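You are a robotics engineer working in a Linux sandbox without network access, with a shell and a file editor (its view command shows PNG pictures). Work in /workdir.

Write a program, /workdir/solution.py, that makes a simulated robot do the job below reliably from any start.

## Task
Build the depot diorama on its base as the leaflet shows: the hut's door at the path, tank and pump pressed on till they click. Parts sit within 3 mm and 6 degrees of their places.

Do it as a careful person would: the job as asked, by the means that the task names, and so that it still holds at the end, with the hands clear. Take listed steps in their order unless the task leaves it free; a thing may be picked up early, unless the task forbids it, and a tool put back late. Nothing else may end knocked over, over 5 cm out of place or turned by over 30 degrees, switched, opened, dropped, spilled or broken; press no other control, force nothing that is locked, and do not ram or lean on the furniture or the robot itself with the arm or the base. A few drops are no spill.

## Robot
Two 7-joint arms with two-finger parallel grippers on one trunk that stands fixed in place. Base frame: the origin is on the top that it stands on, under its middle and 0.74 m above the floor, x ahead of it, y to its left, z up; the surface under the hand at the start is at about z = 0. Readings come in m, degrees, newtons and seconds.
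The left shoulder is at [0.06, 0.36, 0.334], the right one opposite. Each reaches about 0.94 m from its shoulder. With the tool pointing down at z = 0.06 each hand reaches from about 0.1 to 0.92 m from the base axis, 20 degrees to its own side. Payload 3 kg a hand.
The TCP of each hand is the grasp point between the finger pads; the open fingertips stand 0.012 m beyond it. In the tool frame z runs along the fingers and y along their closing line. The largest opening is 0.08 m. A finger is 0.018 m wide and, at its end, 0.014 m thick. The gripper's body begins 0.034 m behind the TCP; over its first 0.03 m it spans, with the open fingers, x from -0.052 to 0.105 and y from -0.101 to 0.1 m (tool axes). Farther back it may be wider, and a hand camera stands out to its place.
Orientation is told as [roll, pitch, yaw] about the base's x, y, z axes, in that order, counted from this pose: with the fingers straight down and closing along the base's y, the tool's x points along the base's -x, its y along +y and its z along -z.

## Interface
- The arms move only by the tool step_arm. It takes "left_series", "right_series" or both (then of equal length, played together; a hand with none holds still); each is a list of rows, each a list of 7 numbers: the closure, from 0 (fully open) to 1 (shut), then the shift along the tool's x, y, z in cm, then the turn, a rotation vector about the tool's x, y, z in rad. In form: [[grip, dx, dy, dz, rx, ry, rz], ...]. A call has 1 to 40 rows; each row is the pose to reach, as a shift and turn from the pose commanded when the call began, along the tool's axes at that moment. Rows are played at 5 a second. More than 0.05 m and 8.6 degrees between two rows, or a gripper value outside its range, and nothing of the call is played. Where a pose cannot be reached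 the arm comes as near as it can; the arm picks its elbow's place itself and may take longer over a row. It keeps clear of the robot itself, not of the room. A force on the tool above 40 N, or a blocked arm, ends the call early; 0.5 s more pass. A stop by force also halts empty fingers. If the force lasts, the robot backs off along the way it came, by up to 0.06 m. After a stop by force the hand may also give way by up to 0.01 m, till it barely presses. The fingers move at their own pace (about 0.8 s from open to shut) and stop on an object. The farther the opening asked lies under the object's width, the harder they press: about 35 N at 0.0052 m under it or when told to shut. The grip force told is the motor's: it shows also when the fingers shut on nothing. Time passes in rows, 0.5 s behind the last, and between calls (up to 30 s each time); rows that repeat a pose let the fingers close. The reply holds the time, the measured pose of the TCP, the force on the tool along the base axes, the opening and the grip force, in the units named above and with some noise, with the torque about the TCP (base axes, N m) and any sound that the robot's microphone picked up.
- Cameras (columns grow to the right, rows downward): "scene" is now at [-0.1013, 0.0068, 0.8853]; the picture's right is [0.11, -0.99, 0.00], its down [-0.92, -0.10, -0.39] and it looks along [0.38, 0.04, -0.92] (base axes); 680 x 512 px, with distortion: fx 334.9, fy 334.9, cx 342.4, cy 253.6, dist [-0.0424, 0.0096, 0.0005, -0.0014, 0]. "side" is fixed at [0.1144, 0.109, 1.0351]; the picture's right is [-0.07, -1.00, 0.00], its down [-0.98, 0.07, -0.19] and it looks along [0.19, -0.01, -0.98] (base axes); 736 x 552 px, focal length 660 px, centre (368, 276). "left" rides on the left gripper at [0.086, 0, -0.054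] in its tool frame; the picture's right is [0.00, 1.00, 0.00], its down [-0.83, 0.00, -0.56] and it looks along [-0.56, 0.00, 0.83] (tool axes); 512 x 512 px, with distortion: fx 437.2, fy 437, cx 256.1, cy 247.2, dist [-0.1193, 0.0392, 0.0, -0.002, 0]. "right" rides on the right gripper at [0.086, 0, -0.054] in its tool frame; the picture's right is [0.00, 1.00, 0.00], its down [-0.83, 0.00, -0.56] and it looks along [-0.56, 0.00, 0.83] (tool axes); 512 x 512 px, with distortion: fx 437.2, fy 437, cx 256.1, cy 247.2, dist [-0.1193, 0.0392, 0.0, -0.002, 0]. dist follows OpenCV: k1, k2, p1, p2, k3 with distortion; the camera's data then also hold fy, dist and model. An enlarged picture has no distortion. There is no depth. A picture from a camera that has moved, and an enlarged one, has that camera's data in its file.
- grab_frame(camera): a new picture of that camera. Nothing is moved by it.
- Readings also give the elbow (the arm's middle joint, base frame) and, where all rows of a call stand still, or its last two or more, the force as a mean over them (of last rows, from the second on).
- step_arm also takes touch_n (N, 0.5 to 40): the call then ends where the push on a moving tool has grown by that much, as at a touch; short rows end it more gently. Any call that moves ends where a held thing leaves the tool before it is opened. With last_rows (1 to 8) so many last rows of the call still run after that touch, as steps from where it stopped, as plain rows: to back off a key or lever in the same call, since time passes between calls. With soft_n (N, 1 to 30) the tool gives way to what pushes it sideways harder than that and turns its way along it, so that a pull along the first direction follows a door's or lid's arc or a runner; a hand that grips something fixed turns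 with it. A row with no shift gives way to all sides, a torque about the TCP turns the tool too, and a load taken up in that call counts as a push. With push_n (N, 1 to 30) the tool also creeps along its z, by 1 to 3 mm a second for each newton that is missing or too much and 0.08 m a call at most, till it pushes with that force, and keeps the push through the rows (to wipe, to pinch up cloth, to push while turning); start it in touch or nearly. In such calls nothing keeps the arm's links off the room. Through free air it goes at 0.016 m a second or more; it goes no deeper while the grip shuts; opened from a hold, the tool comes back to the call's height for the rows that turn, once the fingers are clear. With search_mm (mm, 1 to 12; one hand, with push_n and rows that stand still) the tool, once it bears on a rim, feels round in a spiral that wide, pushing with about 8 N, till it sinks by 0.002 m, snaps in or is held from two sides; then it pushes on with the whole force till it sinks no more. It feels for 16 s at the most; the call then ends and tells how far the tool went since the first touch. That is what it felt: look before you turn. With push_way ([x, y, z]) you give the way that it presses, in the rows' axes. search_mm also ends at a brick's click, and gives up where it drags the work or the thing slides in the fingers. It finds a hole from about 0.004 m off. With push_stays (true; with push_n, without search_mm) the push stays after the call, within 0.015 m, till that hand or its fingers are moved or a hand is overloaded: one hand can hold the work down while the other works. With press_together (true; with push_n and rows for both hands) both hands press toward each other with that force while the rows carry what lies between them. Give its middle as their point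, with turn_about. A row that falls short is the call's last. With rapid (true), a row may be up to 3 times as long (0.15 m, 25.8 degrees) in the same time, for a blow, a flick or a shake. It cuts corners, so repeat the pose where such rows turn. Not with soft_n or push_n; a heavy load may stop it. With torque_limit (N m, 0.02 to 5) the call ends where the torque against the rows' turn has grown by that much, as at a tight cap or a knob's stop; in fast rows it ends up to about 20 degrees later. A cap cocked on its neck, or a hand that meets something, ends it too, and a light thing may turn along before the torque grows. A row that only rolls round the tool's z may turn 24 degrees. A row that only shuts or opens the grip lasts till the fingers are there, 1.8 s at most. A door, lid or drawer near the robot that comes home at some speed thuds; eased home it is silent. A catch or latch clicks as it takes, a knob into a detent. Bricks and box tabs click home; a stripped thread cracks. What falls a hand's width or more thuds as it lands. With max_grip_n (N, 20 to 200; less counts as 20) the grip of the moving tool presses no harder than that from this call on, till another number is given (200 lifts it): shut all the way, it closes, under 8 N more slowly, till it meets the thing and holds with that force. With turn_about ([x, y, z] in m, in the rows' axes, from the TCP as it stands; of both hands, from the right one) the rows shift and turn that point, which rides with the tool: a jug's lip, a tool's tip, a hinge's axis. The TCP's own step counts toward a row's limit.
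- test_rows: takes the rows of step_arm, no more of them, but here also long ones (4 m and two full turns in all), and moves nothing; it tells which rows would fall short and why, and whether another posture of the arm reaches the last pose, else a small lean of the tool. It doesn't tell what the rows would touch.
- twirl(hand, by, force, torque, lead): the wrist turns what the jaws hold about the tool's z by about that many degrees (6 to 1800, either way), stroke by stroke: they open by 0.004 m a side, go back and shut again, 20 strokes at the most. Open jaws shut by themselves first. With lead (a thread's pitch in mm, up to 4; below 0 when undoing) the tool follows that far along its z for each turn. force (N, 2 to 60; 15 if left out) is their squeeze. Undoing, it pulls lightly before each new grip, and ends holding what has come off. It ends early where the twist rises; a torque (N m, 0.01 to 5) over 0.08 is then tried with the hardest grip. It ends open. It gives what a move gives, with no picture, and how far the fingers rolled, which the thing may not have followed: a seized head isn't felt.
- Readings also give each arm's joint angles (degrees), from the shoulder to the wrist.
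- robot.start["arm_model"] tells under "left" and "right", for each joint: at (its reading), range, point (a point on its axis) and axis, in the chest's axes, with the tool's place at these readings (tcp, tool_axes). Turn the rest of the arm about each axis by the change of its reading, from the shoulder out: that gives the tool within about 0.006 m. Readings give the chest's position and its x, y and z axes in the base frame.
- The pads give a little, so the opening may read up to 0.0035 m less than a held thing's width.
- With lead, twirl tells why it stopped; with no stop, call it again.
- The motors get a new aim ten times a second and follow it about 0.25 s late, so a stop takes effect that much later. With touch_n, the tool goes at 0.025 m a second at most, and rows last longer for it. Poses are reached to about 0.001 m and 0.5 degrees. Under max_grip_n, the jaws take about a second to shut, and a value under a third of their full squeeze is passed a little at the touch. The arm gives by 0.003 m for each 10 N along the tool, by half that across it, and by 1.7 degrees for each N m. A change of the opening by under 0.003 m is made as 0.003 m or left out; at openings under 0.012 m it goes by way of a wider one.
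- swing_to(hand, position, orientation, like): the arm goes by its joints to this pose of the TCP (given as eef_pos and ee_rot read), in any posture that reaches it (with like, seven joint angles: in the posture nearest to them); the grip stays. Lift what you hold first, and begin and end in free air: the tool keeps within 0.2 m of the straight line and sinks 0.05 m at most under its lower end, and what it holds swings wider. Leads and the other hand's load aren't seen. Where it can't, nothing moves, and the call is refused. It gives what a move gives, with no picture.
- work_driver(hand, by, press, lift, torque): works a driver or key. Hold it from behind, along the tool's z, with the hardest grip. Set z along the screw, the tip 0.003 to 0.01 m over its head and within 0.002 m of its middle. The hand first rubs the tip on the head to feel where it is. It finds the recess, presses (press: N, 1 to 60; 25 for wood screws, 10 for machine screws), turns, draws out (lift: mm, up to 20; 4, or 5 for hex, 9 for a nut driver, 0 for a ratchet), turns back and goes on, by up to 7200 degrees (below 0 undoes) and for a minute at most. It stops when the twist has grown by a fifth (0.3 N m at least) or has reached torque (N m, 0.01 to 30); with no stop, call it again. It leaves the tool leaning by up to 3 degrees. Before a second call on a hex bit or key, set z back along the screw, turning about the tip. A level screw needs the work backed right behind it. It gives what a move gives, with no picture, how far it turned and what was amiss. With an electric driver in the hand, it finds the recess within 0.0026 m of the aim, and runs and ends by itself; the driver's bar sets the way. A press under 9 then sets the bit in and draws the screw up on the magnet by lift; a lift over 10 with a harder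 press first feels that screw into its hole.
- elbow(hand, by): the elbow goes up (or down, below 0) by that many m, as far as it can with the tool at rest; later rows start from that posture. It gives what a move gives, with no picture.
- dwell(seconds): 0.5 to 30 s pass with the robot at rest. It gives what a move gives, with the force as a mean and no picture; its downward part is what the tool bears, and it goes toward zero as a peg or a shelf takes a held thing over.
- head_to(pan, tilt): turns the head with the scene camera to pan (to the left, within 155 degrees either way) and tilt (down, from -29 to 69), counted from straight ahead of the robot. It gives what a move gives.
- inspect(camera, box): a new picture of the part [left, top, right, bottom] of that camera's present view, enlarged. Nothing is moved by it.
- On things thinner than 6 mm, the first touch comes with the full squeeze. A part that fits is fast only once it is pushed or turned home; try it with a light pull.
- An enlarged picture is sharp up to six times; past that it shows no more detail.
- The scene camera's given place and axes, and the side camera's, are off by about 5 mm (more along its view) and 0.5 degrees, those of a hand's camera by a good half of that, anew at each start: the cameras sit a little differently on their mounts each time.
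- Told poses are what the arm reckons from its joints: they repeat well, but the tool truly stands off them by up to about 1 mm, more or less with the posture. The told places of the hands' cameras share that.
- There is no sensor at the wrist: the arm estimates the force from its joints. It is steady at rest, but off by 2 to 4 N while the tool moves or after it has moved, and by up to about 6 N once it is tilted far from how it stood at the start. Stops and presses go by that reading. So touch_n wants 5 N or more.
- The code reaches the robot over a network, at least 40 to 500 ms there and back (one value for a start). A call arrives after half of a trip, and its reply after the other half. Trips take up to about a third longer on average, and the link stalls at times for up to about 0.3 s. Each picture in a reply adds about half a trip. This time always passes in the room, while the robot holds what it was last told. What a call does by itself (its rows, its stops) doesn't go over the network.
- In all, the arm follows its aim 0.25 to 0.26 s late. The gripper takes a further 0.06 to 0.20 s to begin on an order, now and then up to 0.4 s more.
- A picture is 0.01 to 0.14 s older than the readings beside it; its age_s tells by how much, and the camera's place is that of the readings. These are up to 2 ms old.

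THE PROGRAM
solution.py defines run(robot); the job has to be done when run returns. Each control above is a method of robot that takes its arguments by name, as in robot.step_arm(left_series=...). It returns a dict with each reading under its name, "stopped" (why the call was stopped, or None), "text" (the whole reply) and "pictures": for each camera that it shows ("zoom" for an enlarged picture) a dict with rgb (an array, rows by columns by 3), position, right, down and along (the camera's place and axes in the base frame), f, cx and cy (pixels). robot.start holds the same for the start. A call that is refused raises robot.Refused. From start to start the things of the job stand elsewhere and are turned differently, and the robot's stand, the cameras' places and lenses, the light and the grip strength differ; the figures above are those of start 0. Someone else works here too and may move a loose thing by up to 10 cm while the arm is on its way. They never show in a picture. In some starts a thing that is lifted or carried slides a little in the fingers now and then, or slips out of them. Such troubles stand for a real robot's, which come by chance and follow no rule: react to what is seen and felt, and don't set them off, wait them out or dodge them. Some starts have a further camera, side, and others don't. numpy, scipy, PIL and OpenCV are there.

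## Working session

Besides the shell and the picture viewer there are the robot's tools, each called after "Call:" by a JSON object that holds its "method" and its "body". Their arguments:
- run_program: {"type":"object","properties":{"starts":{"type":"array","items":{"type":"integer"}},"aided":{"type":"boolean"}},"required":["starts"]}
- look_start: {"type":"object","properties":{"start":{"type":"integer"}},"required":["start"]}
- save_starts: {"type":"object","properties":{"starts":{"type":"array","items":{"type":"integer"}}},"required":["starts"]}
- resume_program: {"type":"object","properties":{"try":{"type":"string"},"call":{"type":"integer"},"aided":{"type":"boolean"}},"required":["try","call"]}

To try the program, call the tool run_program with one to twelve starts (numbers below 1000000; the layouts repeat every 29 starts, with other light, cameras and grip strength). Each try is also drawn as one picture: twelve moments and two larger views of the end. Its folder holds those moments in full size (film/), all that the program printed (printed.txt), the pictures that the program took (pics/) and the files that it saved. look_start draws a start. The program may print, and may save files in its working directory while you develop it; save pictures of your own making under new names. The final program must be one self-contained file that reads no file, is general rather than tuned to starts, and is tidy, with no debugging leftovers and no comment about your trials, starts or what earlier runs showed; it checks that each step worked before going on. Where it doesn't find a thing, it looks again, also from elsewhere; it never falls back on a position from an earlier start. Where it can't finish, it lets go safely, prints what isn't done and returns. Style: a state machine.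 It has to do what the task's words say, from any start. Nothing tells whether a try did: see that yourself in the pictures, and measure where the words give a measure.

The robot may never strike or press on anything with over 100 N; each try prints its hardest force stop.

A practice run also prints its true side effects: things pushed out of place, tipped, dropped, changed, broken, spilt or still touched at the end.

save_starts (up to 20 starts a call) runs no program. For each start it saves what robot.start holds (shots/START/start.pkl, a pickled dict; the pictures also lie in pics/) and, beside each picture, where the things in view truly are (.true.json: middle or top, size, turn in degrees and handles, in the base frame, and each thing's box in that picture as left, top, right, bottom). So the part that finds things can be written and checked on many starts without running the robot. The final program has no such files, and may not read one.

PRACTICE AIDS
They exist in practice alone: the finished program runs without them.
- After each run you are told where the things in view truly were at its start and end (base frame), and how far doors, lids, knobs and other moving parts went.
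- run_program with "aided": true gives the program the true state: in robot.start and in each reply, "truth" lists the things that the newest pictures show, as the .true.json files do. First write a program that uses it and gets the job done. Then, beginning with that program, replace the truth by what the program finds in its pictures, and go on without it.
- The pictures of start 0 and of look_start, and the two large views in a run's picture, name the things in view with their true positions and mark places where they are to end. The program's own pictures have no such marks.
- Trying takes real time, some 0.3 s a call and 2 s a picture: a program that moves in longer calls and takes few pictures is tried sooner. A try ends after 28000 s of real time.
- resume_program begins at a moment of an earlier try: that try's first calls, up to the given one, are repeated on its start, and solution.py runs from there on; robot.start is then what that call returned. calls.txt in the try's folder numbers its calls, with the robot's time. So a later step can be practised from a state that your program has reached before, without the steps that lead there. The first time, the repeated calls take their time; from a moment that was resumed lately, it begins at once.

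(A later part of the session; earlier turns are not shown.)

```bash
cd /workdir && cat src/l_build.py src/j_steps.py
```

```text
# --------------------------------------------------------- the state machine

class State(enum.Enum):
    SURVEY = 'find the base, the boards and the parts'
    ARRANGE = 'see whether every seat on the base will have room for a hand'
    SLIDE = 'slide the base a little to make that room'
    CHOOSE = 'take up the next step of the leaflet'
    LOCATE = 'see the part and the base from near by'
    PLAN = 'choose the hand and the grip'
    REACH = 'go to the part and check that it is still there'
    GRASP = 'grip it and lift it'
    CARRY = 'see how it sits in the fingers and bring it to its goal'
    OFFER = 'hold it out to the other hand'
    REST = 'put it down'
    AIM = 'line it up with its seat'
    INSERT = 'ease it in and push it home'
    RELEASE = 'let go and back off'
    CHECK = 'see that it sits in its place'
    PRESS = 'press it home with the fingertips'
    INSPECT = 'look over the whole diorama'
    RECOVER = 'get clear after a trouble'
    FINISH = 'clear the hands away and report'


PATIENCE, ROUNDS = 8, 2
HOVER = 2.5 * MM


class Builder:
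    """Each state is the method of its name; it returns the next state, or raises Trouble."""

    def __init__(self, robot):
        self.rig = Rig(robot)
        self.room = Room(self.rig.arms)
        self.crew = Crew(self.rig, self.room)
        self.built, self.troubles, self.rounds = {}, 0, collections.Counter()
        self.step = self.wanted = self.part = self.move = self.offered = None
        self.base_at_first = self.way_out = self.on_support = self.home = None
        self.barred, self.inspected, self.felt_home, self.presses = [], set(), False, 0
        self.state = State.SURVEY

    def run(self):
        while self.state is not None:
            self.state = self.advance()

    def advance(self):
        try:
            return getattr(self, self.state.name.lower())()
        except Trouble as trouble:
            print(f'Could not {self.state.value}: {trouble}.')
            self.troubles += 1
            return State.RECOVER if self.troubles < PATIENCE + 4 else State.FINISH

    @property
    def hand(self):
        return self.move.hand

    @property
    def tool(self):
        return self.rig.tool(self.hand)

    @property
    def in_hand(self):
        """The held part's pose in the tool's frame."""
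        return self.crew.loads[self.hand][1]

    @property
    def support(self):
        return self.room.named(self.step.support)

    @property
    def up(self):
        return self.room.base.pose[:3, 2]

    def planner(self):
        return Planner(self.rig, self.room, self.part, self.step, self.barred, self.offered)

    def survey(self):
        self.crew.calibrate()
        for view in list(self.crew.overview()):
            self.room.note_clutter(view)
        for thing in self.room.things:
            if thing.kind != 'leaflet' and not thing.seen:
                any(thing.seen for _ in self.crew.comb(thing))
        return State.ARRANGE

    def arrange(self):
        base = self.part = self.room.base
        self.crew.sharpen(base)
        self.base_at_first = base.pose if self.base_at_first is None else self.base_at_first
        pose = handier_base(self.rig, self.room, self.base_at_first)
        self.move = pose is not None and self.planner().best_move(base.pose, Goals('seat', LIFT, [(0, pose)]), MOST_COST)
        return State.REACH if self.move else State.CHOOSE

    def slide(self):
        stopped = self.rig.glide(self.hand, [shift(z=self.tool[2, 3] - self.move.leave.tool[2, 3]) @ self.move.leave.tool],
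                                 pace=0.003, touch_n=20)
        self.room.base.put(self.tool @ self.in_hand, 6 * MM)
        self.way_out = None
        self.crew.let_go(self.hand, self.move.leave.opening)
        if stopped:
            raise Trouble('the base met something')
        return State.CHOOSE

    def choose(self):
        left = [step for step in STEPS if step not in self.built]
        ready = [step for step in left if self.rounds[step] < ROUNDS and not any(s.kind in step.needs for s in left)]
        self.step, self.part, self.barred, self.troubles = min(ready, key=self.rounds.__getitem__, default=None), None, [], 0
        if self.step is None:
            return State.INSPECT
        self.rounds[self.step] += 1
        self.wanted = self.room.loose(self.step.kind)
        return State.LOCATE

    def locate(self):
        self.part = self.wanted
        self.crew.sharpen(self.room.base)
        self.crew.sharpen(self.part)
        return State.PLAN

    def plan(self):
        planner = self.planner()
        move = planner.plan()
        if move is None and self.offered is None:
            self.part, move = planner.clearing() or (self.part, None)
        if move is None:
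            self.part.blur = max(self.part.blur, 1.1 * SHARP)
            raise Trouble(f'no grip on the {self.part.kind} has room')
        self.move = move
        return State.REACH

    def reach(self):
        part, take, planned = self.part, self.move.take, self.part.pose
        self.barred.append((self.hand, take.tool))
        self.rig.set_jaws(self.hand, take.opening)
        self.crew.travel(self.hand, take.empty)
        if self.offered is None:
            self.crew.scan(self.hand)
        else:
            view, giver = self.rig.view(self.hand), self.offered.hand
            view.screens = view.screens[:2] + hand_bodies(self.rig.tool(giver), self.rig.opening(giver))
            fit = fit_pose(part.solid, planned, [view], self.room.bodies(part), 4 * MM, leeway(1, 1, 2, 2), slack=SLACK[part.kind])
            part.put(fit.pose if fit.quality > 0.5 else planned, MM)
        if not part.found:
            raise Trouble(f'the {part.kind} is gone from its place')
        point = apply(inverse(planned) @ take.tool, 3 * MM * Z)
        change = offset_from(part.pose, planned, point)
        if np.linalg.norm(change[:3]) > 8 * MM or np.linalg.norm(change[3:]) > 0.2:
            raise Trouble(f'the {part.kind} has been moved')
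        planner = self.planner()
        take.tool = planner.off_floor(nudged(take.tool, change * [1, 1, 1, 0, 0, 1], 3 * MM * Z), self.move.grip.width)
        if take.tool is None or planner.hand_room(take.tool, self.move.grip, LIFT) is None:
            raise Trouble(f'there is no room at the {part.kind}')
        return State.GRASP

    def grasp(self):
        rig, hand, part, goal = self.rig, self.hand, self.part, self.move.take.tool
        self.way_out = goal @ shift(z=-BACK_OFF)
        rig.glide(hand, [self.way_out, goal @ shift(z=-0.7 * BACK_OFF)], pace=0.012)
        stopped = rig.glide(hand, [goal], pace=0.005, touch_n=7)
        if gap(self.tool, goal)[0] > 2.5 * MM:
            raise Trouble(f'the fingers did not get round the {part.kind}: {stopped}')
        rig.set_jaws(hand, self.move.grip.width + 3 * MM, 0)
        if abs(rig.opening(hand) + 0.5 * MM - self.move.grip.width) > 3 * MM:
            rig.set_jaws(hand, self.move.take.opening)
            raise Trouble(f'the fingers did not close on the {part.kind}')
        miss = inverse(self.tool) @ goal
        self.crew.loads[hand] = part.solid, shift(y=-miss[1, 3]) @ miss @ inverse(self.move.grip.pose)
        if part is self.room.base:
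            return State.SLIDE
        part.held = True
        if self.offered is not None:
            giver, opening, self.offered, self.way_out = self.offered.hand, self.offered.leave.opening, None, None
            self.crew.let_go(giver, opening)
            self.crew.park(giver)
        else:
            self.way_out = shift(z=LIFT) @ self.tool
            if rig.glide(hand, [self.way_out], pace=0.005, touch_n=25):
                raise Trouble(f'the {part.kind} did not come up')
        return State.CARRY

    def measure_held(self, views):
        """Fits the held part in views of its own hand's camera, allowing for a slide if that fits better."""
        part, tool, pose = self.part, self.tool, self.tool @ self.in_hand
        if not self.crew.holds(self.hand):
            raise Trouble(f'the {part.kind} has slipped out')
        firm, best = 0.4 if part.kind in WALLS + ('roof', 'trestle', 'fence') else 4, Fit(pose)
        for slide, start in [(0.5, pose), (5, pose)] + [(5, tool @ slip @ self.in_hand) for slip in SLIPS]:
            if start is pose or best.quality < 0.6:
                prior = held_leeway(tool, apply(start, part.solid.centre), (slide, 0.3, slide), (firm, max(firm, 1.5 * slide - 0.5), firm))
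                fit = fit_pose(part.solid, start, views, self.room.bodies(part), (2 + 2 * slide) * MM, prior, slack=SLACK[part.kind])
                best = fit if fit.quality > best.quality + (0.04 if start is pose else 0.12) else best
        self.crew.loads[self.hand] = part.solid, inverse(tool) @ best.pose
        part.put(best.pose, MM)

    def carry(self):
        self.way_out = None
        self.measure_held([self.rig.view(self.hand)])
        move = self.planner().delivery(self.move, Grip(self.part.solid, inverse(self.in_hand)))
        if move is None:
            raise Trouble(f'the {self.part.kind} sits badly in the fingers')
        self.move, self.on_support = move, inverse(self.support.pose) @ move.goal
        self.barred.append((self.hand, move.leave.tool))
        self.crew.travel(self.hand, move.leave.posture if move.purpose == 'offer' else move.leave.laden)
        return {'seat': State.AIM, 'rest': State.REST, 'offer': State.OFFER}[move.purpose]

    def offer(self):
        self.measure_held([self.rig.view(self.hand)])
        self.move.leave.tool, self.move.leave.posture = self.tool, self.rig.posture(self.hand)
        self.offered = self.move
        return State.PLAN

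    def rest(self):
        self.measure_held([self.rig.view(self.hand)])
        self.way_out, goal = self.tool, self.move.goal @ inverse(self.in_hand)
        self.rig.glide(self.hand, [shift(z=8 * MM) @ goal], pace=0.005, touch_n=6)
        self.rig.glide(self.hand, [shift(z=-MM) @ goal], pace=0.0015, touch_n=5)
        self.part.put(self.tool @ self.in_hand, 5 * MM)
        self.part.held, self.way_out = False, None
        self.crew.let_go(self.hand, self.move.leave.opening)
        self.crew.scan(self.hand)
        self.troubles += 1
        return State.LOCATE if self.troubles < PATIENCE else State.CHOOSE

    def sight(self, zoom):
        """Measures the support and the held part from one posture; returns the tool's pose that seats the part."""
        views = [self.rig.view(self.hand)]
        if zoom:
            solid = self.part.solid
            foot = apply(self.tool @ self.in_hand, solid.outer[solid.outer[:, 2] < 3 * MM])
            near = (foot[:, None] + slab(0, 0, 30, 30, -15, 15) * MM).reshape(-1, 3)
            views += [self.rig.view(self.hand, near)] if self.rig.zoom_box(self.hand, near) else []
        self.measure_held(views)
        self.room.follow(self.support, views, 1.5 * MM if zoom else 4 * MM)
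        if not self.support.found:
            raise Trouble('the base is not where it was')
        return self.support.pose @ self.on_support @ inverse(self.in_hand)

    def aim(self):
        self.way_out = self.tool
        rim = self.step.depth - self.step.misfit(self.on_support)[1]
        self.crew.ease(self.hand, shift(*self.up * (rim + 8 * MM)) @ self.sight(zoom=False), self.up, 0.6 * MM)
        self.home = self.sight(zoom=True)
        self.crew.ease(self.hand, shift(*self.up * (rim + HOVER)) @ self.home, self.up)
        return State.INSERT

    def shortfall(self):
        return (self.tool[:3, 3] - self.home[:3, 3]) @ self.up

    def insert(self):
        rig, hand, up = self.rig, self.hand, self.up
        entered, fully = self.shortfall() - HOVER - 2.5 * MM, self.step.misfit(self.on_support)[1] < MM
        self.way_out, clicks = shift(*up * LIFT) @ self.tool, rig.clicks
        rig.glide(hand, [shift(*up * -min(8 * MM, self.shortfall())) @ self.tool], pace=0.0015, touch_n=6)
        if self.shortfall() > entered and self.crew.holds(hand):
            rig.push(hand, -up, 12, search_mm=2)
        if self.shortfall() > entered:
            raise Trouble(f'the {self.part.kind} does not go in')
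        rig.glide(hand, [shift(*up * -(self.shortfall() + 4 * MM * fully)) @ self.tool], pace=0.003, touch_n=10)
        if fully:
            rig.push(hand, -up, 30 if self.step.clicks else 12)
        self.felt_home = rig.clicks > clicks if self.step.clicks else fully and abs(self.shortfall()) < 1.5 * MM
        return State.RELEASE

    def release(self):
        self.sight(zoom=False)
        aside, above, askew = self.step.misfit(inverse(self.support.pose) @ self.part.pose)
        if not self.felt_home and (aside > 4 * MM or above > 0.75 * self.step.depth or askew > 10):
            raise Trouble(f'the {self.part.kind} is not in its seat')
        self.part.put(self.part.pose, 2 * MM, self.support)
        self.part.held, self.way_out, self.presses = False, None, 0
        self.crew.let_go(self.hand, self.move.leave.opening)
        return State.CHECK

    def check(self):
        part, step = self.part, self.step
        part.built = True
        fit = self.room.seated(part, step, self.rig.view(self.hand))
        if fit.quality < 0.55:
            fit = self.room.seated(part, step, self.crew.look_at(part.centre, 0.22, part))
        aside, above, askew = step.misfit(inverse(self.support.pose) @ fit.pose)
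        there = fit.quality > 0.45 and aside < 3 * MM and askew < 6
        if there and (above < 3 * MM if self.felt_home else above < 1.2 * MM and not step.clicks):
            self.built[step] = part
            return State.CHOOSE
        if there and self.presses < 2:
            return State.PRESS
        part.put(fit.pose, 2 * SHARP, self.room.base)
        part.built, part.seen = False, fit.quality > 0.45
        raise Trouble(f'the {part.kind} does not sit right')

    def press(self):
        self.presses += 1
        move = self.planner().pressing()
        if move is None:
            raise Trouble(f'no hand gets on top of the {self.part.kind}')
        rig, self.move, clicks = self.rig, move, self.rig.clicks
        self.crew.travel(self.hand, move.leave.empty)
        rig.set_jaws(self.hand, 0)
        fit = self.room.seated(self.part, self.step, rig.view(self.hand))
        top = self.part.solid.high[2] * Z
        goal = shift(*apply(fit.pose, top) - apply(move.leave.tool, TIP_LENGTH * Z)) @ move.leave.tool
        self.way_out = shift(z=LIFT) @ goal
        self.crew.ease(self.hand, shift(z=6 * MM) @ goal, Z, 0.6 * MM)
        rig.glide(self.hand, [shift(z=-self.step.depth) @ goal], pace=0.002, touch_n=7)
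        rig.push(self.hand, -Z, 30 if self.step.clicks else 12, seconds=2)
        proud = apply(inverse(self.support.pose @ self.step.seat) @ self.tool, TIP_LENGTH * Z)[2] - top[2]
        self.felt_home = rig.clicks > clicks or proud < 1.2 * MM
        rig.glide(self.hand, [self.way_out, goal @ shift(z=-BACK_OFF)], pace=0.008)
        self.way_out = None
        return State.CHECK

    def inspect(self):
        unseen = [step for step in self.built if step not in self.inspected]
        self.inspected.update(unseen)
        view = self.crew.look_at(self.room.base.centre + 0.03 * Z, 0.42) if unseen else None
        for step in unseen:
            part = self.built[step]
            if self.room.seated(part, step, view).quality > 0.55:
                continue
            if self.room.seated(part, step, self.crew.look_at(part.centre, 0.25, part)).quality < 0.4 and step.kind not in WALLS:
                part.built = part.seen = False
                del self.built[step]
        return State.CHOOSE if unseen else State.FINISH

    def recover(self):
        part, way_out, self.way_out = self.part, self.way_out, None
        for hand in HANDS:
            if self.crew.loads[hand] and not self.crew.holds(hand):
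                self.room.lose(part, self.rig.tool(hand) @ self.crew.loads[hand][1])
                self.crew.loads[hand], self.offered = (), None
        if way_out is not None:
            self.rig.glide(self.hand, [frame(self.tool[:3, :3], way_out[:3, 3])], pace=0.005, touch_n=25)
        if self.offered is not None:
            self.crew.park(other(self.offered.hand))
            self.move, self.offered = self.offered, None
        if part is None:
            return State.CHOOSE
        if part.held:
            self.move.purpose = self.move.purpose if self.troubles < PATIENCE else None
            return State.CARRY
        if self.troubles >= PATIENCE:
            part.built = False
            return State.CHOOSE
        return State.ARRANGE if part is self.room.base else State.CHECK if part.built else State.LOCATE

    def finish(self):
        for hand in sorted(HANDS, key=lambda h: not self.crew.loads[h]):
            try:
                self.crew.set_down(hand)
                self.crew.park(hand)
            except Trouble as trouble:
                print(f'Could not clear the {hand} hand away: {trouble}.')
        left = [step.kind for step in STEPS if step not in self.built]
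        print(f'Not done: {", ".join(left)}.' if left else 'The diorama is built.')


def run(robot):
    Builder(robot).run()
# ------------------------------------------------------- the leaflet's steps

class Step:
    """A part's seat on its support (mm, degrees), how deep it goes in (mm), and the parts that it needs there."""

    def __init__(self, kind, place, depth, yaw=0, support='base', needs=(), clicks=False):
        self.kind, self.depth, self.clicks = kind, depth * MM, clicks
        self.support, self.needs = support, (support, *needs)
        self.seat = shift(*np.multiply(place, MM)) @ turn(Z, yaw)

    def misfit(self, pose):
        """How far a pose on the support is off the seat: sideways (m), upward (m) and in degrees."""
        there, centre = inverse(self.seat) @ pose, SOLIDS[self.kind].centre
        way = apply(there, centre) - centre
        turns = [gap(there, copy)[1] for copy in symmetries(self.kind, 360)] if FOLDS[self.kind] else [angle_between(there[:3, 2], Z)]
        return np.linalg.norm(way[:2]), way[2], min(turns)


STEPS = (Step('window wall', (HUT[0], HUT[1] + 34, GROUND), 44),
         Step('end wall', (HUT[0] - 50, HUT[1], GROUND), 44, yaw=90),
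         Step('end wall', (HUT[0] + 50, HUT[1], GROUND), 44, yaw=90),
         Step('door wall', (HUT[0], HUT[1] - 34, GROUND), 44),
         Step('roof', (*HUT, 72), 8, needs=WALLS),
         Step('pipe', (0, 0, 36), 12, support='roof'),
         Step('trestle', (*TOWER, 10), 14),
         Step('tank', (0, 0, 84), 11, support='trestle', clicks=True),
         Step('pump', (*PUMP_PIN, GROUND), 11, clicks=True),
         Step('tree', (*TREE_HOLE, 10), 14),
         Step('pole', (*POLE_SOCKET, 10), 14),
         Step('fence', (*FENCE_SEATS[0], 10), 14),
         Step('fence', (*FENCE_SEATS[1], 10), 14))
MOST_SLIDE, MOST_TWIST = 0.038, 20


def base_margins(room, pose):
    """How far the base in a pose would be from what is fixed round it, and from the loose parts."""
    things = [t for t in room.things[1:] if t.found and not t.rides(room.base)]
    fixed = [room.stands, room.heaps, MAST.skin] + [apply(t.pose, t.solid.skin) for t in things if t.kind in FIXTURES]
    loose = [MAST.skin] + [apply(t.pose, t.solid.outer) for t in things if t.kind not in FIXTURES]
    beyond = [np.abs(apply(inverse(pose), np.vstack(points))) - room.base.solid.high for points in (fixed, loose)]
    return np.array([b.max(1).min() for b in beyond])


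def handier_base(rig, room, first):
    """A pose near its first to which the base has to be slid lest a later step find no room; or None."""
    def cost(pose, step):
        later = room.imagined(pose, STEPS[:STEPS.index(step)])
        planner = Planner(rig, later, later.loose(step.kind), step, [])
        move = planner.part.found and planner.best_move(planner.part.pose, planner.seats(), 2 * FAIR_COST)
        return move.cost ** 2 if move else MOST_COST ** 2

    now = room.base.pose
    costs = {step: cost(now, step) for step in STEPS if step.kind in WALLS + ('pole', 'fence')}
    if max(costs.values()) < (1.5 * FAIR_COST) ** 2:
        return None
    best, bound = None, 0.7 * sum(costs.values())
    least = np.minimum(base_margins(room, now) - 2 * MM, (0.008, 0.04))
    ways = np.vstack([np.zeros(3), unit(lathe([(1, 0)], sides=12)) * MOST_SLIDE])
    for way, yaw in itertools.product(ways, np.linspace(-MOST_TWIST, MOST_TWIST, 5)):
        pose, total = shift(*way) @ first @ turn(Z, yaw), 0
        if all(np.all(base_margins(room, blend(now, pose, share)) > least) for share in (1, 0.7, 0.35)):
            for step in sorted(costs, key=costs.get, reverse=True):
                total += cost(pose, step) if total < bound else 0
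            if total < bound:
                best, bound = pose, total
    return best
```

```bash
cd /workdir && cat src/i_plan.py
```

```text
# ------------------------------------------------- grips and how to use them

NEVER = np.inf
# Where a part can be gripped: point (mm), closing line, width (mm), and the costs to seat it and to offer it so.
HOLDS = {
    **{kind: [((0, 0, 42), Y, 5, 0, NEVER), ((0, 0, 49), Y, 5, 0.4, NEVER), ((half - 18, 0, 46), Y, 5, 1.5, NEVER),
              ((half - 8, 0, 40), Y, 5, NEVER, 0), ((half - 11, 0, 28), Z, 56, NEVER, 1)]
       for kind, half in zip(WALLS, (47, 31, 47))},
    'base': [((HUT[0] + 50, HUT[1] - 34, 56), line, 14, 0, NEVER) for line in (X, Y)],
    'roof': [((0, 0, 40), Y, 22, 0, NEVER), ((0, 0, 45), X, 22, 0.2, NEVER), ((0, 0, 49.5), X, 22, 1, NEVER),
             ((0, 0, -2), Y, 61, NEVER, 1)],
    'pipe': [((0, 0, 23), Y, 10, 0, NEVER), ((0, 0, 20), Y, 10, 0.1, NEVER), ((0, 0, 17), Y, 10, 0.3, NEVER),
             ((0, 0, 11), Y, 10, NEVER, 0), ((0, 0, 4), Y, 10, NEVER, 1), ((0, 0, 35), Y, 16.4, 0.7, NEVER),
             ((0, 0, 20.5), Z, 41, NEVER, NEVER)],
    'trestle': [((0, 0, 78), Y, 46, 0, NEVER), ((13, 0, 79), Y, 46, 0.5, NEVER), ((17, 0, 55), Y, 39.8, 3, 1),
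                ((17, 0, 35), Y, 39.8, NEVER, 0), ((17, 0, 12), Y, 39.8, NEVER, 0.3)],
    'tank': [((0, 0, 21), Y, 45, 0, NEVER), ((0, 0, 31), Y, 46, 0.6, NEVER), ((0, 0, 6), Y, 45, NEVER, 0)],
    'pump': [((0, 0, 21), Y, 17.3, 0, NEVER), ((0, 0, 15), Y, 17.3, 0.3, 0), ((0, 0, 31), Y, 18.8, 0.3, NEVER),
             ((0, 0, 37), Y, 18.8, 0.8, NEVER), ((0, 0, 46), Y, 15.6, NEVER, NEVER), ((0, 0, 3), Y, 20.4, NEVER, 0.5),
             ((0, 0, 25.5), Z, 51, NEVER, NEVER)],
    'tree': [((0, 0, 97), Y, 21.6, 0, NEVER), ((0, 0, 34), Y, 9.8, 0.5, 0), ((0, 0, 84), Y, 27.7, 1, NEVER)],
    'pole': [((0, 0, 119), Y, 7, 0, NEVER), ((0, 0, 100), Y, 7.2, 0.5, NEVER), ((0, 0, 70), Y, 7.4, 0.3, 0)],
    'fence': [((0, 0, 37), Y, 4.8, 0, NEVER), ((0, 0, 42), Y, 4.8, 0.3, NEVER), ((12, 0, 38), Y, 4.8, 0.5, NEVER),
              ((28, 0, 40), Y, 6, 1.5, 0), ((0, 0, 38), X, 74, 2, 0.5)],
}
STEADY = ('roof', 'tank', 'pump', 'trestle')
# The ways in which a part may be put down to be gripped anew, with their costs.
RESTS = {kind: [(*lies[0], 1)] * (kind not in ('roof', 'tank')) + [(Y, 0, 0)] * (kind in STEADY)
         for kind, lies in LIES.items()}
FINGERTIP = np.array([(side * x, 0, z) for side in (-1, 1) for x, z in ((9, -6), (9, 9), (6.5, 12.3))]) * MM
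TIP_LENGTH = FINGERTIP[:, 2].max()
MEETING, ALOFT = (0.38, 0, 0.3), 0.2
FAIR_COST, MOST_COST = 4.5, 22
ELBOW_ROOM = 0.2


def symmetries(kind, step):
    return np.array([turn(Z, yaw) for yaw in range(0, 360, 360 // FOLDS[kind] if FOLDS[kind] else step)])


def lean_cost(tools):
    """A cost for tools that lean; near the table also for a slanting closing line and a camera that hangs low."""
    lean = np.degrees(np.arccos(np.clip(-tools[..., 2, 2], -1, 1)))
    roll = np.degrees(np.arcsin(np.minimum(np.abs(tools[..., 2, 1]), 1)))
    lowest = (tools[..., 2, :3] @ HAND_CORNERS.T).min(-1) + tools[..., 2, 3]
    low = lean / 90 + (lean / 60) ** 3 + (roll / 14) ** 2 + 0.6 * np.maximum(-tools[..., 2, 0], 0)
    return np.where(tools[..., 2, 3] > ALOFT, np.where(lean > 115, np.inf, (lean / 90) ** 2),
                    np.where((lean > 82) | (roll > 33) | (lowest < 4 * MM), np.inf, low))


def breadth(skin, margin, behind):
    """How wide points in the tool's frame are, where they lie between the pads or so far behind them."""
    between = (np.abs(skin[:, 0]) < 9 * MM + margin) & (skin[:, 2] < 12 * MM + margin) & (skin[:, 2] > -6 * MM - behind)
    return 2 * np.abs(skin[between, 1]).max(initial=0)


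class Grip:
    """The tool's pose on a part, the width between its pads, and the width that its fingers have to pass."""

    def __init__(self, solid, pose):
        skin = apply(inverse(pose), solid.skin)
        self.pose, self.width, self.girth = pose, breadth(skin, 0, 0), breadth(skin, 3 * MM, 1)
        self.possible = self.girth < FULL_OPENING - 4 * MM and box_gap(HAND_BOXES, skin) > 3 * MM


class Stop:
    """The hand where it takes or leaves a part, with its postures there, backed off empty, and lifted with the part."""

    def __init__(self, tool, opening, postures, cost):
        self.tool, self.opening, self.cost = tool, opening, cost
        self.posture, self.empty, self.laden = postures


class Move:
    """One hand takes a part and brings it to a goal: its seat, the other hand, or a rest on the table."""

    def __init__(self, purpose, hand, grip, take, leave, goal, cost):
        self.purpose, self.hand, self.grip, self.cost = purpose, hand, grip, cost
        self.take, self.leave, self.goal = take, leave, goal


class Goals:
    """Poses that a part may be brought to for one purpose, their costs, and from how high it is lowered there."""

    def __init__(self, purpose, lift, choices):
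        self.purpose, self.lift = purpose, lift
        self.costs = np.array([cost for cost, _ in choices], float)
        self.poses = np.reshape([pose for _, pose in choices], (-1, 4, 4))

    def strike(self, pose):
        self.costs[np.all(self.poses == pose, (1, 2))] = np.inf


class Planner:
    """Chooses the hand and the grip that bring a part to its seat, by way of a rest if need be."""

    def __init__(self, rig, room, part, step, barred, offer=None, ignored=()):
        """barred lists (hand, tool) that have failed; offer is the move by which a hand holds the part out."""
        self.rig, self.room, self.part, self.step, self.barred = rig, room, part, step, barred
        self.rooms, self.stops = {}, {}
        if offer is None:
            self.obstacles = Obstacles(room, (part, *ignored))
            self.spaces = {hand: Space(rig, hand, self.obstacles, PARK[other(hand)]) for hand in HANDS}
        else:
            self.obstacles = Obstacles(room, (part,), [apply(offer.leave.tool, hand_skin(offer.grip.width, offer.leave.opening))])
            self.spaces = {other(offer.hand): Space(rig, other(offer.hand), self.obstacles, offer.leave.posture)}

    def grips(self, pose, goals):
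        """(least cost of the move, cost, the part's pose once gripped, tool on it, width) for a part that lies so."""
        kind, found = self.part.kind, []
        poses = pose @ symmetries(kind, 15)
        lying = abs(pose[2, 2]) < 0.5 and pose[2, 3] < ALOFT
        if lying and not FOLDS[kind]:
            poses = poses @ turn(Z, np.degrees(np.arctan2(pose[2, 1], pose[2, 0])))
        pliant = (lying and not FOLDS[kind]) or (kind == 'roof' and not self.part.held)
        for point, line, width, to_seat, to_offer in HOLDS[kind]:
            cost = {'seat': to_seat, 'offer': to_offer, 'rest': min(to_seat, to_offer, 2)}[goals.purpose]
            point, along = np.multiply(point, MM), X if line is Z else -Z
            square = frame(np.c_[np.cross(line, along), line, along])
            gripped, extras = self.squeezed(poses, point, line) if pliant else (poses, 0)
            flips = () if cost is NEVER else (0, 180) if point[0] or line is Z else (0,)
            tilts = [0] if line is Z and not FOLDS[kind] else np.arange(-180, 180, 7.5)
            for tilt, flip in itertools.product(tilts, flips):
                grip = shift(*point) @ turn(line, tilt) @ square @ turn(Z, flip) @ shift(z=-3 * MM)
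                costs = cost + extras + lean_cost(gripped @ grip)
                later = (lean_cost(goals.poses @ grip) + goals.costs).min(initial=np.inf)
                found += [(c + later, c, p, grip, width * MM) for c, p in zip(costs, gripped) if c + later < np.inf]
        return sorted(found, key=lambda option: option[0])

    def squeezed(self, poses, point, line):
        """The poses into which closing fingers can turn a part that lies loose, and their costs."""
        axis, pivot = poses[0, :3, 2], apply(poses[0], point)
        if line is Z:
            return about(pivot, swing_onto(axis, axis * [1, 1, 0])) @ poses, 5 * abs(axis[2])
        skews = np.array([0, -12, 12, -24, 24, -36, 36])
        costs = (skews / 16) ** 2 + np.abs(skews) * self.part.solid.radius
        return np.vstack([about(pivot, turn(Z, skew)) @ poses for skew in skews]), np.repeat(costs, len(poses))

    def off_floor(self, tool, width):
        """A tool slid up along its pads till the fingertips clear the floor, or None if they would miss the part."""
        tips = apply(tool, np.vstack([FINGERTIP + (0, side * (width / 2 + y), 0) for side in (-1, 1) for y in (0, 0.018)]))
        up = unit(Z - tool[2, 1] * tool[:3, 1])
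        rise = max((self.room.level(tips) + 1.3 * MM - tips[:, 2]).max(), 0) / up[2]
        overlap = ((FINGERTIP - 3 * MM * Z) @ tool[:3, :3].T @ -up).max() - rise
        return shift(*up * rise) @ tool if overlap > 0.8 * MM else None

    def hand_room(self, tool, grip, lift):
        """The opening with which the hand fits in at a pose, and a cost for the tightness; or None."""
        corners = apply(tool, HAND_CORNERS)
        body = min((corners[:, 2] - self.room.level(corners)).min(), self.obstacles.wall - corners[:, 0].max())
        if body < 4 * MM:
            return None
        near = self.obstacles.near(apply(tool, -0.07 * Z), 0.17)
        near = apply(inverse(tool), near[near[:, 2] > self.room.level(tool[:3, 3]) + 0.8 * MM])
        swept = np.array([[0, 0, -BACK_OFF], [0, 0, 0]])
        for share in (0, 0.5, 1) if tool[2, 2] > -0.99 else (0,):
            body = body > 4 * MM and min(body, box_gap(HAND_BOXES + swept, near - tool[2, :3] * lift * share))
        for play in (6 * MM, 4 * MM, 2.5 * MM, 1.3 * MM) if body > 4 * MM else ():
            opening = min(grip.girth + 2 * play, FULL_OPENING)
            if box_gap(hand_boxes(grip.width, opening)[len(HAND_BOXES):] + swept, near, 3 * MM) > min(0.6 * play, 2 * MM):
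                return opening, 120 * max(0.016 - body, 0) + max(3 * MM / play - 0.7, 0)
        return None

    def stop(self, hand, tool, grip, lift):
        """How a hand would stand at a pose, or None if it can't."""
        key = tool.round(4).tobytes()
        if np.linalg.norm(apply(tool, -TOOL_LENGTH * Z) - self.rig.arms[hand].shoulder) > 0.8:
            return None
        if key not in self.rooms:
            self.rooms[key] = self.hand_room(tool, grip, lift)
        if (hand, key) not in self.stops:
            self.stops[hand, key], space = None, self.spaces[hand]
            failures = sum(h == hand and np.all(np.less(gap(t, tool), (0.008, 12))) for h, t in self.barred)
            for posture, cost in list(zip(*space.postures(tool)))[:12:3] if self.rooms[key] else ():
                shares = np.linspace(0.25, 1, 4)
                empty = space.arm.follow(posture, [tool @ shift(z=-BACK_OFF * share) for share in shares])
                laden = space.arm.follow(posture, [shift(z=lift * share) @ tool for share in shares])
                if empty is not None and laden is not None and space.gaps(np.r_[empty, laden])[0].min() > 0.012:
                    opening, tightness = self.rooms[key]
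                    cost += tightness + 2 * failures + 6 * max(0.2 - space.arm.spare(np.r_[empty, laden]).min(), 0)
                    self.stops[hand, key] = Stop(tool, opening, (posture, empty[-1], laden[-1]), cost)
                    break
        return self.stops[hand, key]

    def best_leave(self, hand, grip, goals, bound=np.inf):
        """(cost, stop, goal) of the cheapest of the goals that a hand can reach with a grip."""
        best = bound, None, None
        tools = goals.poses @ grip.pose
        costs = lean_cost(tools) + goals.costs
        for k in np.argsort(costs, kind='stable')[:40]:
            stop = self.stop(hand, tools[k], grip, goals.lift) if costs[k] + 0.25 < best[0] else None
            if stop and costs[k] + stop.cost < best[0]:
                best = costs[k] + stop.cost, stop, goals.poses[k]
        return best

    def best_move(self, pose, goals, bound, hands=HANDS):
        """The cheapest move of the part from a pose to one of the goals, or None if none is under the bound."""
        best = None
        for least, cost, gripped, grip, width in self.grips(pose, goals)[:1500]:
            if least + 0.6 >= bound:
                break
            tool = self.off_floor(gripped @ grip, width)
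            grip = None if tool is None else Grip(self.part.solid, inverse(gripped) @ tool)
            if grip is None or not grip.possible or abs(grip.width - width) > 1.3 * MM:
                continue
            before = Grip(self.part.solid, inverse(pose) @ tool)
            before.width = grip.width
            for hand in sorted(self.spaces.keys() & hands):
                take = self.stop(hand, tool, before, LIFT)
                if take and least + take.cost + 0.25 < bound:
                    more, leave, goal = self.best_leave(hand, grip, goals, bound - cost - take.cost)
                    if leave:
                        bound = cost + take.cost + more
                        best = Move(goals.purpose, hand, grip, take, leave, goal, bound)
        return best

    def rests(self, *shunned):
        """Open places on the table or a board, away from shunned points, where the part could be put down."""
        solid, middle = self.part.solid, self.room.base.centre[1]
        spots = lattice((0.12, middle - 0.55), (0.56, middle + 0.45), 0.02).reshape(-1, 2) @ np.eye(2, 3)
        levels = self.room.level(spots[:, None] + lathe([(solid.radius + 0.015, 0)], sides=8))
        tall = self.obstacles.points[self.obstacles.points[:, 2] > 0.011]
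        room = cKDTree(tall[:, :2]).query(spots[:, :2])[0]
        reaches = np.array([np.linalg.norm((spots - s.arm.shoulder)[:, :2], axis=1) for s in self.spaces.values()])
        costs = 20 * np.maximum(0.13 - room, 0) + 6 * np.maximum(np.abs(reaches - 0.48) - 0.14, 0).sum(0)
        costs[(np.ptp(levels, axis=1) > 0) | (room < 0.7 * solid.radius + 0.015)] = np.inf
        for point in shunned:
            costs[np.linalg.norm(spots - point, axis=1) < ELBOW_ROOM] = np.inf
        found = []
        for _ in range(4):
            k = costs.argmin()
            for axis, angle, cost in RESTS[self.part.kind] if costs[k] < np.inf else ():
                rolls = symmetries(self.part.kind, 90) if angle else [np.eye(4)]
                found += [(costs[k] + cost, set_on(solid, turn(Z, yaw) @ turn(axis, angle) @ roll, spots[k], levels[k, 0]))
                          for roll in rolls for yaw in range(0, 360, 45)]
            costs[np.linalg.norm(spots - spots[k], axis=1) < 0.12] = np.inf
        return Goals('rest', LIFT, found)

    def seats(self):
        """The part on its seat in each turn that looks alike, and short of it for a grip that leaves no room."""
        seat, depth = self.room.named(self.step.support).pose @ self.step.seat, self.step.depth
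        return Goals('seat', depth + LIFT, [(cost, shift(z=depth * short) @ seat @ copy)
                                            for short, cost in ((0, 0), (0.25, 2), (0.5, 3))
                                            for copy in symmetries(self.part.kind, 30)])

    def offers(self, giver):
        """The part in the air between the arms, with its top toward the hand that is to take it."""
        lean = X if giver == 'left' else -X
        return Goals('offer', LIFT, [((tilt / 90) ** 2, shift(*MEETING) @ turn(lean, tilt) @ turn(Z, yaw) @ shift(*-self.part.solid.centre))
                                     for tilt in (15, 45, 75) for yaw in range(0, 360, 90 if FOLDS[self.part.kind] else 45)])

    def takeover(self, offer, bound):
        """The cheapest move by which the other hand seats a part that is held out, or None."""
        after = Planner(self.rig, self.room, self.part, self.step, self.barred, offer)
        return after.best_move(offer.goal, self.seats(), bound)

    def handover(self, pose, bound):
        """The cheapest move that holds the part out so that the other hand can seat it, or None."""
        best = None
        for giver in HANDS:
            offers, taker = self.offers(giver), self.rig.arms[other(giver)]
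            near = np.linalg.norm(self.seats().poses[0, :2, 3] - taker.shoulder[:2]) < 0.85
            for _ in range(3 * near):
                move = self.best_move(pose, offers, bound - 1, [giver])
                if move is None:
                    break
                then = self.takeover(move, bound - move.cost)
                if then:
                    move.cost += then.cost
                    best, bound = move, move.cost
                    break
                offers.strike(move.goal)
        return best

    def onward(self, pose, bound):
        """The move that seats the part from a pose, or hands it over if that is easier; or None."""
        direct = self.best_move(pose, self.seats(), min(bound, 3 * FAIR_COST))
        if len(self.spaces) < 2 or (direct and direct.cost < FAIR_COST):
            return direct
        return self.handover(pose, direct.cost if direct else bound) or direct

    def plan(self):
        """The next move for the part, or None."""
        best = self.onward(self.part.pose, MOST_COST)
        if len(self.spaces) < 2 or (best and best.cost < 2 * FAIR_COST):
            return best
        rests, fallback = self.rests(), best
        for _ in range(3):
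            move = self.best_move(self.part.pose, rests, best.cost - FAIR_COST if best else MOST_COST)
            if move is None or self.onward(move.goal, best.cost - move.cost if best else MOST_COST):
                return move or fallback
            fallback = fallback or move
            rests.strike(move.goal)
        return fallback

    def clearing(self):
        """A loose neighbour that keeps the hands from the part, and the move that stands it aside; or None."""
        for thing in self.room.parts:
            near = thing.found and np.linalg.norm(thing.centre - self.part.centre) < ELBOW_ROOM
            if not near or thing is self.part or thing.built or thing.kind not in STEADY:
                continue
            if Planner(self.rig, self.room, self.part, self.step, self.barred, ignored=[thing]).plan():
                mover = Planner(self.rig, self.room, thing, self.step, self.barred)
                rests = mover.rests(self.part.centre)
                rests.costs += 5 * (rests.poses[:, 2, 2] < 0.9)
                move = mover.best_move(thing.pose, rests, MOST_COST)
                if move:
                    return thing, move
        return None

    def delivery(self, planned, grip):
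        """The move for a part as it truly sits in the hand: as planned if it can be, else the next best; or None."""
        hand = planned.hand
        kept, offers = lambda: Goals(planned.purpose, LIFT, [(0, planned.goal)]), lambda: self.offers(hand)
        choices = {'seat': (self.seats, offers), 'offer': (offers,), 'rest': (kept,), None: ()}[planned.purpose]
        for goals in (make() for make in choices + (self.rests,)):
            goals.costs += 1.5 * np.any(goals.poses != planned.goal, (1, 2))
            for _ in range(6):
                cost, leave, goal = self.best_leave(hand, grip, goals)
                move = Move(goals.purpose, hand, grip, planned.take, leave, goal, cost)
                if leave and (goals.purpose != 'offer' or self.takeover(move, MOST_COST)):
                    return move
                goals.strike(goal)
        return None

    def pressing(self):
        """The move that sets shut fingertips on top of the part, or None."""
        top = shift(z=self.part.solid.high[2] + TIP_LENGTH) @ frame(DOWN)
        grip, place = Grip(self.part.solid, top), apply(self.part.pose, top[:3, 3] - TIP_LENGTH * Z)
        upright = shift(*place - self.part.solid.high[2] * Z)
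        goals = Goals('press', LIFT, [(abs(lean) / 5, about(place, turn(Z, yaw) @ turn(Y, lean)) @ upright)
                                      for yaw in range(0, 360, 30) for lean in (0, 15, 30)])
        moves = [Move('press', hand, grip, None, leave, goal, cost)
                 for hand in HANDS for cost, leave, goal in [self.best_leave(hand, grip, goals)] if leave]
        return min(moves, key=lambda move: move.cost, default=None)
```

```bash
cd /workdir && cat src/k_crew.py src/e_rig.py
```

```text
# ------------------------------------------------- going about and looking

# How a part may have slid between the pads, in the tool's frame.
SLIPS = [shift(z=0.01)] + [shift(z=0.004) @ turn(Y, angle) for angle in (-14, 14, -30, 30, -50, 50)]


def held_leeway(tool, centre, shifts, turns):
    """The information matrix of a held part known to so many mm and degrees along the tool's axes."""
    back = tool[:3, :3].T
    slopes = np.block([[back, back @ np.cross(centre - tool[:3, 3], np.eye(3)).T], [np.zeros((3, 3)), back]])
    return slopes.T @ np.diag(1 / np.r_[np.multiply(shifts, MM), np.radians(turns)] ** 2) @ slopes


class Crew:
    """The arms and cameras at work in the room."""

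    def __init__(self, rig, room):
        self.rig, self.room = rig, room
        self.loads = dict.fromkeys(HANDS, ())
        self.seen_at_start = dict(rig.frames)

    def space(self, hand):
        rival = other(hand)
        more = [apply(self.rig.tool(rival), hand_skin(self.rig.opening(rival), self.rig.opening(rival)))]
        if self.loads[rival]:
            solid, pose = self.loads[rival]
            more.append(apply(self.rig.tool(rival) @ pose, solid.skin))
        return Space(self.rig, hand, Obstacles(self.room, more=more), self.rig.posture(rival))

    def swing(self, hand, goal):
        """Takes an arm to a posture by a way that is clear."""
        if np.abs(self.rig.posture(hand) - goal).max() < 0.03:
            return
        space = self.space(hand)
        route = space.route(self.rig.posture(hand), goal, load_balls(self.rig.opening(hand), *self.loads[hand]))
        if route is None:
            raise Trouble(f'there is no clear way for the {hand} arm')
        for posture in [leg for a, b in zip(route, route[1:]) for leg in space.legs(a, b)]:
            stopped = self.rig.swing(hand, posture)
            if stopped or gap(self.rig.tool(hand), space.arm.tool(posture))[0] > 0.015:
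                raise Trouble(f'the {hand} arm did not get there: {stopped}')

    def parked(self, hand):
        return np.abs(self.rig.posture(hand) - PARK[hand]).max() < 0.3

    def park(self, hand):
        if not self.parked(hand):
            self.swing(hand, PARK[hand])

    def travel(self, hand, goal):
        """Takes an arm to a posture; the other one first gets out of the way, unless it holds something."""
        if not self.loads[other(hand)]:
            self.park(other(hand))
        self.swing(hand, goal)

    def ease(self, hand, goal, away, within=0.35 * MM):
        """Brings the tool exactly to a pose. Its joints stick in tiny moves, so it backs away for each correction."""
        for _ in range(3):
            self.rig.glide(hand, [shift(*away * 4 * MM) @ goal] * 2 + [goal], pace=0.012)
            miss = offset_from(goal, self.rig.tool(hand), np.zeros(3))
            if np.linalg.norm(np.cross(miss[:3], away)) < within and np.linalg.norm(miss[3:]) < within / 0.06:
                return
        if np.any(np.greater(gap(self.rig.tool(hand), goal), (2.5 * MM, 2))):
            raise Trouble(f'the {hand} hand falls short')

    def holds(self, hand):
        return self.rig.opening(hand) > 1.5 * MM

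    def let_go(self, hand, opening):
        self.rig.set_jaws(hand, min(self.rig.opening(hand) + 4 * MM, opening), opening)
        self.loads[hand] = ()
        self.rig.glide(hand, [self.rig.tool(hand) @ shift(z=-BACK_OFF)], pace=0.008)

    def set_down(self, hand):
        """Lowers what a hand holds till it touches, and lets go of it there."""
        if self.loads[hand]:
            tool = self.rig.tool(hand)
            self.rig.glide(hand, [shift(z=-tool[2, 3]) @ tool], pace=0.004, touch_n=6)
            self.let_go(hand, self.rig.opening(hand) + 0.012)

    def calibrate(self):
        """Finds how each hand's camera sits, from the fingers in its first picture."""
        for hand in HANDS:
            view, tool = self.seen_at_start[hand], self.rig.tool(hand)
            fingers, palm = hand_bodies(tool, self.rig.opening(hand))
            fit = fit_pose(fingers[0], tool, [view], [palm], 7 * MM, leeway(3, 3, 0.3, 0.3))
            if fit.quality > 0.35:
                view.camera.learn(view, fingers[0], fit, tool, leeway(0.3, 0.3, 2, 2))

    def scan(self, name, points=None):
        """Takes a picture and brings the room up to date by it."""
        view = self.rig.view(name, points)
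        self.room.review(view)
        self.room.search(view, self.room.missing())
        return view

    def stations(self, hand, point, distance, thing):
        """(cost, posture) of places from which a hand's camera sees a point, and the thing there."""
        space = Space(self.rig, hand, Obstacles(self.room), PARK[other(hand)])
        load, now = load_balls(self.rig.opening(hand), *self.loads[hand]), self.rig.posture(hand)
        around, found = self.room.bodies(thing) + [(MAST, np.eye(4))], []
        for farther, tilt, yaw in itertools.product((0, 0.08, 0.2), (-15, 0, 17, 34), range(0, 360, 30)):
            tool = turn(Z, yaw) @ frame(DOWN) @ turn(Y, tilt)
            camera = tool @ self.rig.mount[hand]
            place = shift(*point - apply(camera, (distance + farther) * Z))
            postures, costs = space.postures(place @ tool, load)
            if len(postures):
                costs += 0.35 * np.linalg.norm((postures - now) * JOINT_EFFORT, axis=1) + 12 * farther + abs(tilt - 10) / 60
                hidden = 1 - shown_share(thing.solid, thing.pose, (place @ camera)[:3, 3], around) if thing else 0
                found.append((costs.min() + 6 * hidden, postures[costs.argmin()]))
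        return found

    def look_at(self, point, distance=0.27, thing=None):
        """Brings the handiest camera near a point and scans what it shows."""
        hands = [hand for hand in HANDS if not self.loads[other(hand)]]
        choices = [(cost + (not self.parked(other(hand))), hand, posture)
                   for hand in hands for cost, posture in self.stations(hand, point, distance, thing)]
        if not choices:
            raise Trouble('no camera gets near')
        _, hand, posture = min(choices, key=lambda choice: choice[0])
        self.travel(hand, posture)
        return self.scan(hand)

    def overview(self):
        """Scans the table from above, with the arms out of the way; yields each view."""
        for hand in sorted(HANDS, key=lambda h: -self.rig.tool(h)[2, 3]):
            self.park(hand)
        yield self.scan('scene')
        head = self.rig.frames['scene']
        middle = (self.room.base.centre if self.room.base.local is not None else head.on_level(head.size / 2, 0))[1]
        for x, y in itertools.product((0.18, 0.5), (middle - 0.28, middle + 0.17)):
            yield self.scan('scene', slab(x, y, 0.4, 0.5, 0, 0))
        for hand in HANDS:
            yield self.scan(hand)

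    def comb(self, thing):
        """Looks over the table from near by, outward from where a thing is likeliest; yields each view."""
        room = self.room
        likely = [t for t in (thing, room.floors[2 if thing.kind in WALLS + ('roof',) else 1], room.base) if t.local is not None]
        start = likely[0].centre[:2] if likely else np.array([0.35, 0.2])
        spots = start + lattice((-0.6, -0.8), (0.61, 0.81), 0.2).reshape(-1, 2)
        spots = spots[(spots[:, 0] > -0.05) & (spots[:, 0] < 0.7)]
        for spot in sorted(spots, key=lambda s: np.linalg.norm(s - start))[:14]:
            try:
                yield self.look_at(np.r_[spot, 0.02], 0.36)
            except Trouble:
                continue

    def sharpen(self, thing):
        """Makes sure that a thing has been seen from near by."""
        while not thing.found:
            self.find(thing.host if thing.seen else thing)
        if thing.blur > SHARP:
            self.look_at(thing.centre, 0.23 + 0.85 * thing.solid.radius, thing)
            if not thing.found:
                raise Trouble(f'the {thing.kind} is not where it was seen')

    def find(self, thing):
        """Searches till a thing is found."""
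        views = itertools.chain(self.overview(), self.comb(thing))
        while not thing.seen:
            if next(views, None) is None:
                raise Trouble(f'the {thing.kind} is nowhere to be seen')
# ------------------------------------------------------------ the controls

FULL_OPENING = 0.08
GIVE = 0.3 * MM  # of the arm, for each newton along the tool


class Trouble(Exception):
    """A step did not go as it should."""


class Rig:
    """The robot's controls in terms of poses, with its latest readings."""

    def __init__(self, robot):
        self.robot, self.readings = robot, dict(robot.start, pictures=None)
        self.arms = {hand: Arm(hand, robot.start) for hand in HANDS}
        self.closure = {hand: max(0.0, 1 - self.opening(hand) / FULL_OPENING) for hand in HANDS}
        self.cameras = {name: Camera(name) for name in HANDS + ('scene',)}
        self.frames = {name: View(robot.start['pictures'][name], camera) for name, camera in self.cameras.items()}
        self.trim, self.clicks = dict.fromkeys(HANDS, np.eye(4)), 0
        self.mount = {hand: inverse(self.tool(hand)) @ self.frames[hand].told for hand in HANDS}

    def call(self, control, **arguments):
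        try:
            reply = getattr(self.robot, control)(**arguments)
        except self.robot.Refused as refusal:
            raise Trouble(f'{control} was refused: {refusal}') from None
        self.readings.update(reply, pictures=None)
        self.clicks += any(sound in str(reply.get('heard')) for sound in ('click', 'snap'))
        return reply

    def tool(self, hand):
        """The tool's pose by the arm's readings, trimmed to agree with its camera's last picture."""
        rot = Rotation.from_euler('xyz', self.readings[hand + '_ee_rot'], degrees=True).as_matrix()
        return frame(rot @ DOWN, self.readings[hand + '_eef_pos']) @ self.trim[hand]

    def posture(self, hand):
        return self.arms[hand].posture(self.readings[hand + '_joint angles'])

    def opening(self, hand):
        return self.readings[hand + '_opening']

    def force(self, hand):
        return np.array(self.readings[hand + '_force'])

    def glide(self, hand, poses, pace=0.02, **options):
        """Moves the tool in straight lines through poses, by pace (m) a row. Tells why it stopped, if it did."""
        back = inverse(self.tool(hand))
        rows, last = [], np.zeros(6)
        for pose in poses:
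            goal = to_twist(back @ pose)
            way, angle = np.linalg.norm((goal - last).reshape(2, 3), axis=1)
            count = int(max(way / pace, angle / min(0.13, 8 * pace))) + 1
            rows += list(np.linspace(last, goal, count + 1)[1:])
            last = goal
        done = np.eye(4)
        for first in range(0, len(rows), 40):
            steps = [to_twist(inverse(done) @ from_twist(row)) for row in rows[first:first + 40]]
            series = [[self.closure[hand], *(100 * s[:3]).tolist(), *s[3:].tolist()] for s in steps]
            stopped = self.call('step_arm', **{hand + '_series': series}, **options)['stopped']
            if stopped:
                return stopped
            done = done @ from_twist(steps[-1])
        return None

    def set_jaws(self, hand, *openings, **options):
        """Takes the fingers through these openings with the tool at rest."""
        closures = [float(np.clip(1 - opening / FULL_OPENING, 0, 1)) for opening in openings]
        self.closure[hand] = closures[-1]
        self.call('step_arm', **{hand + '_series': [[c] + [0.0] * 6 for c in closures + closures[-1:]]}, **options)

    def push(self, hand, way, force, seconds=1.0, **options):
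        """Lets the tool creep along a way till it pushes with a force, then takes the push off again."""
        rows = [[self.closure[hand]] + [0.0] * 6] * int(5 * seconds)
        self.call('step_arm', **{hand + '_series': rows}, push_n=force,
                  push_way=(way @ self.tool(hand)[:3, :3]).tolist(), **options)
        excess = -self.force(hand) @ way - 3
        if excess > 2:
            self.glide(hand, [shift(*-way * GIVE * excess) @ self.tool(hand)], pace=0.005)

    def swing(self, hand, posture):
        arm = self.arms[hand]
        tool = arm.tool(posture)
        angles = Rotation.from_matrix(tool[:3, :3] @ DOWN).as_euler('xyz', degrees=True)
        return self.call('swing_to', hand=hand, position=tool[:3, 3].tolist(), orientation=angles.tolist(),
                         like=arm.reading(posture).tolist())['stopped']

    def balls(self, hand):
        arm = self.arms[hand]
        return arm.balls(arm.frames(self.posture(hand)))[0]

    def zoom_box(self, name, points):
        whole = self.frames[name]
        if name in HANDS:
            whole.told = self.tool(name) @ self.mount[name]
        pixels = np.clip(whole.project(points), 0, whole.size)
        share = np.clip((np.ptp(pixels, axis=0) / whole.size).max() + 0.04, 0.17, 1)
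        half = share * whole.size / 2
        middle = np.clip((pixels.min(0) + pixels.max(0)) / 2, half, whole.size - half)
        return np.r_[middle - half, middle + half].round().astype(int).tolist() if share < 0.85 else None

    def view(self, name, points=None):
        """A new picture; with points, enlarged on them."""
        box = None if points is None else self.zoom_box(name, points)
        if box:
            view = View(self.call('inspect', camera=name, box=box)['pictures']['zoom'], self.cameras[name])
        else:
            view = View(self.call('grab_frame', camera=name)['pictures'][name], self.cameras[name])
            self.frames[name].told = view.told
        if name in HANDS:
            self.trim[name] = self.trim[name] @ inverse(self.tool(name)) @ view.told @ inverse(self.mount[name])
            view.screens = hand_bodies(self.tool(name), self.opening(name))
        for hand in HANDS:
            shown = BALL_LINK < (5 if hand == name else 9)
            view.screens.append((Balls(self.balls(hand)[shown], BALL_SIZE[shown] + 0.008), np.eye(4)))
        view.screens.append((MAST, np.eye(4)))
        return view
```

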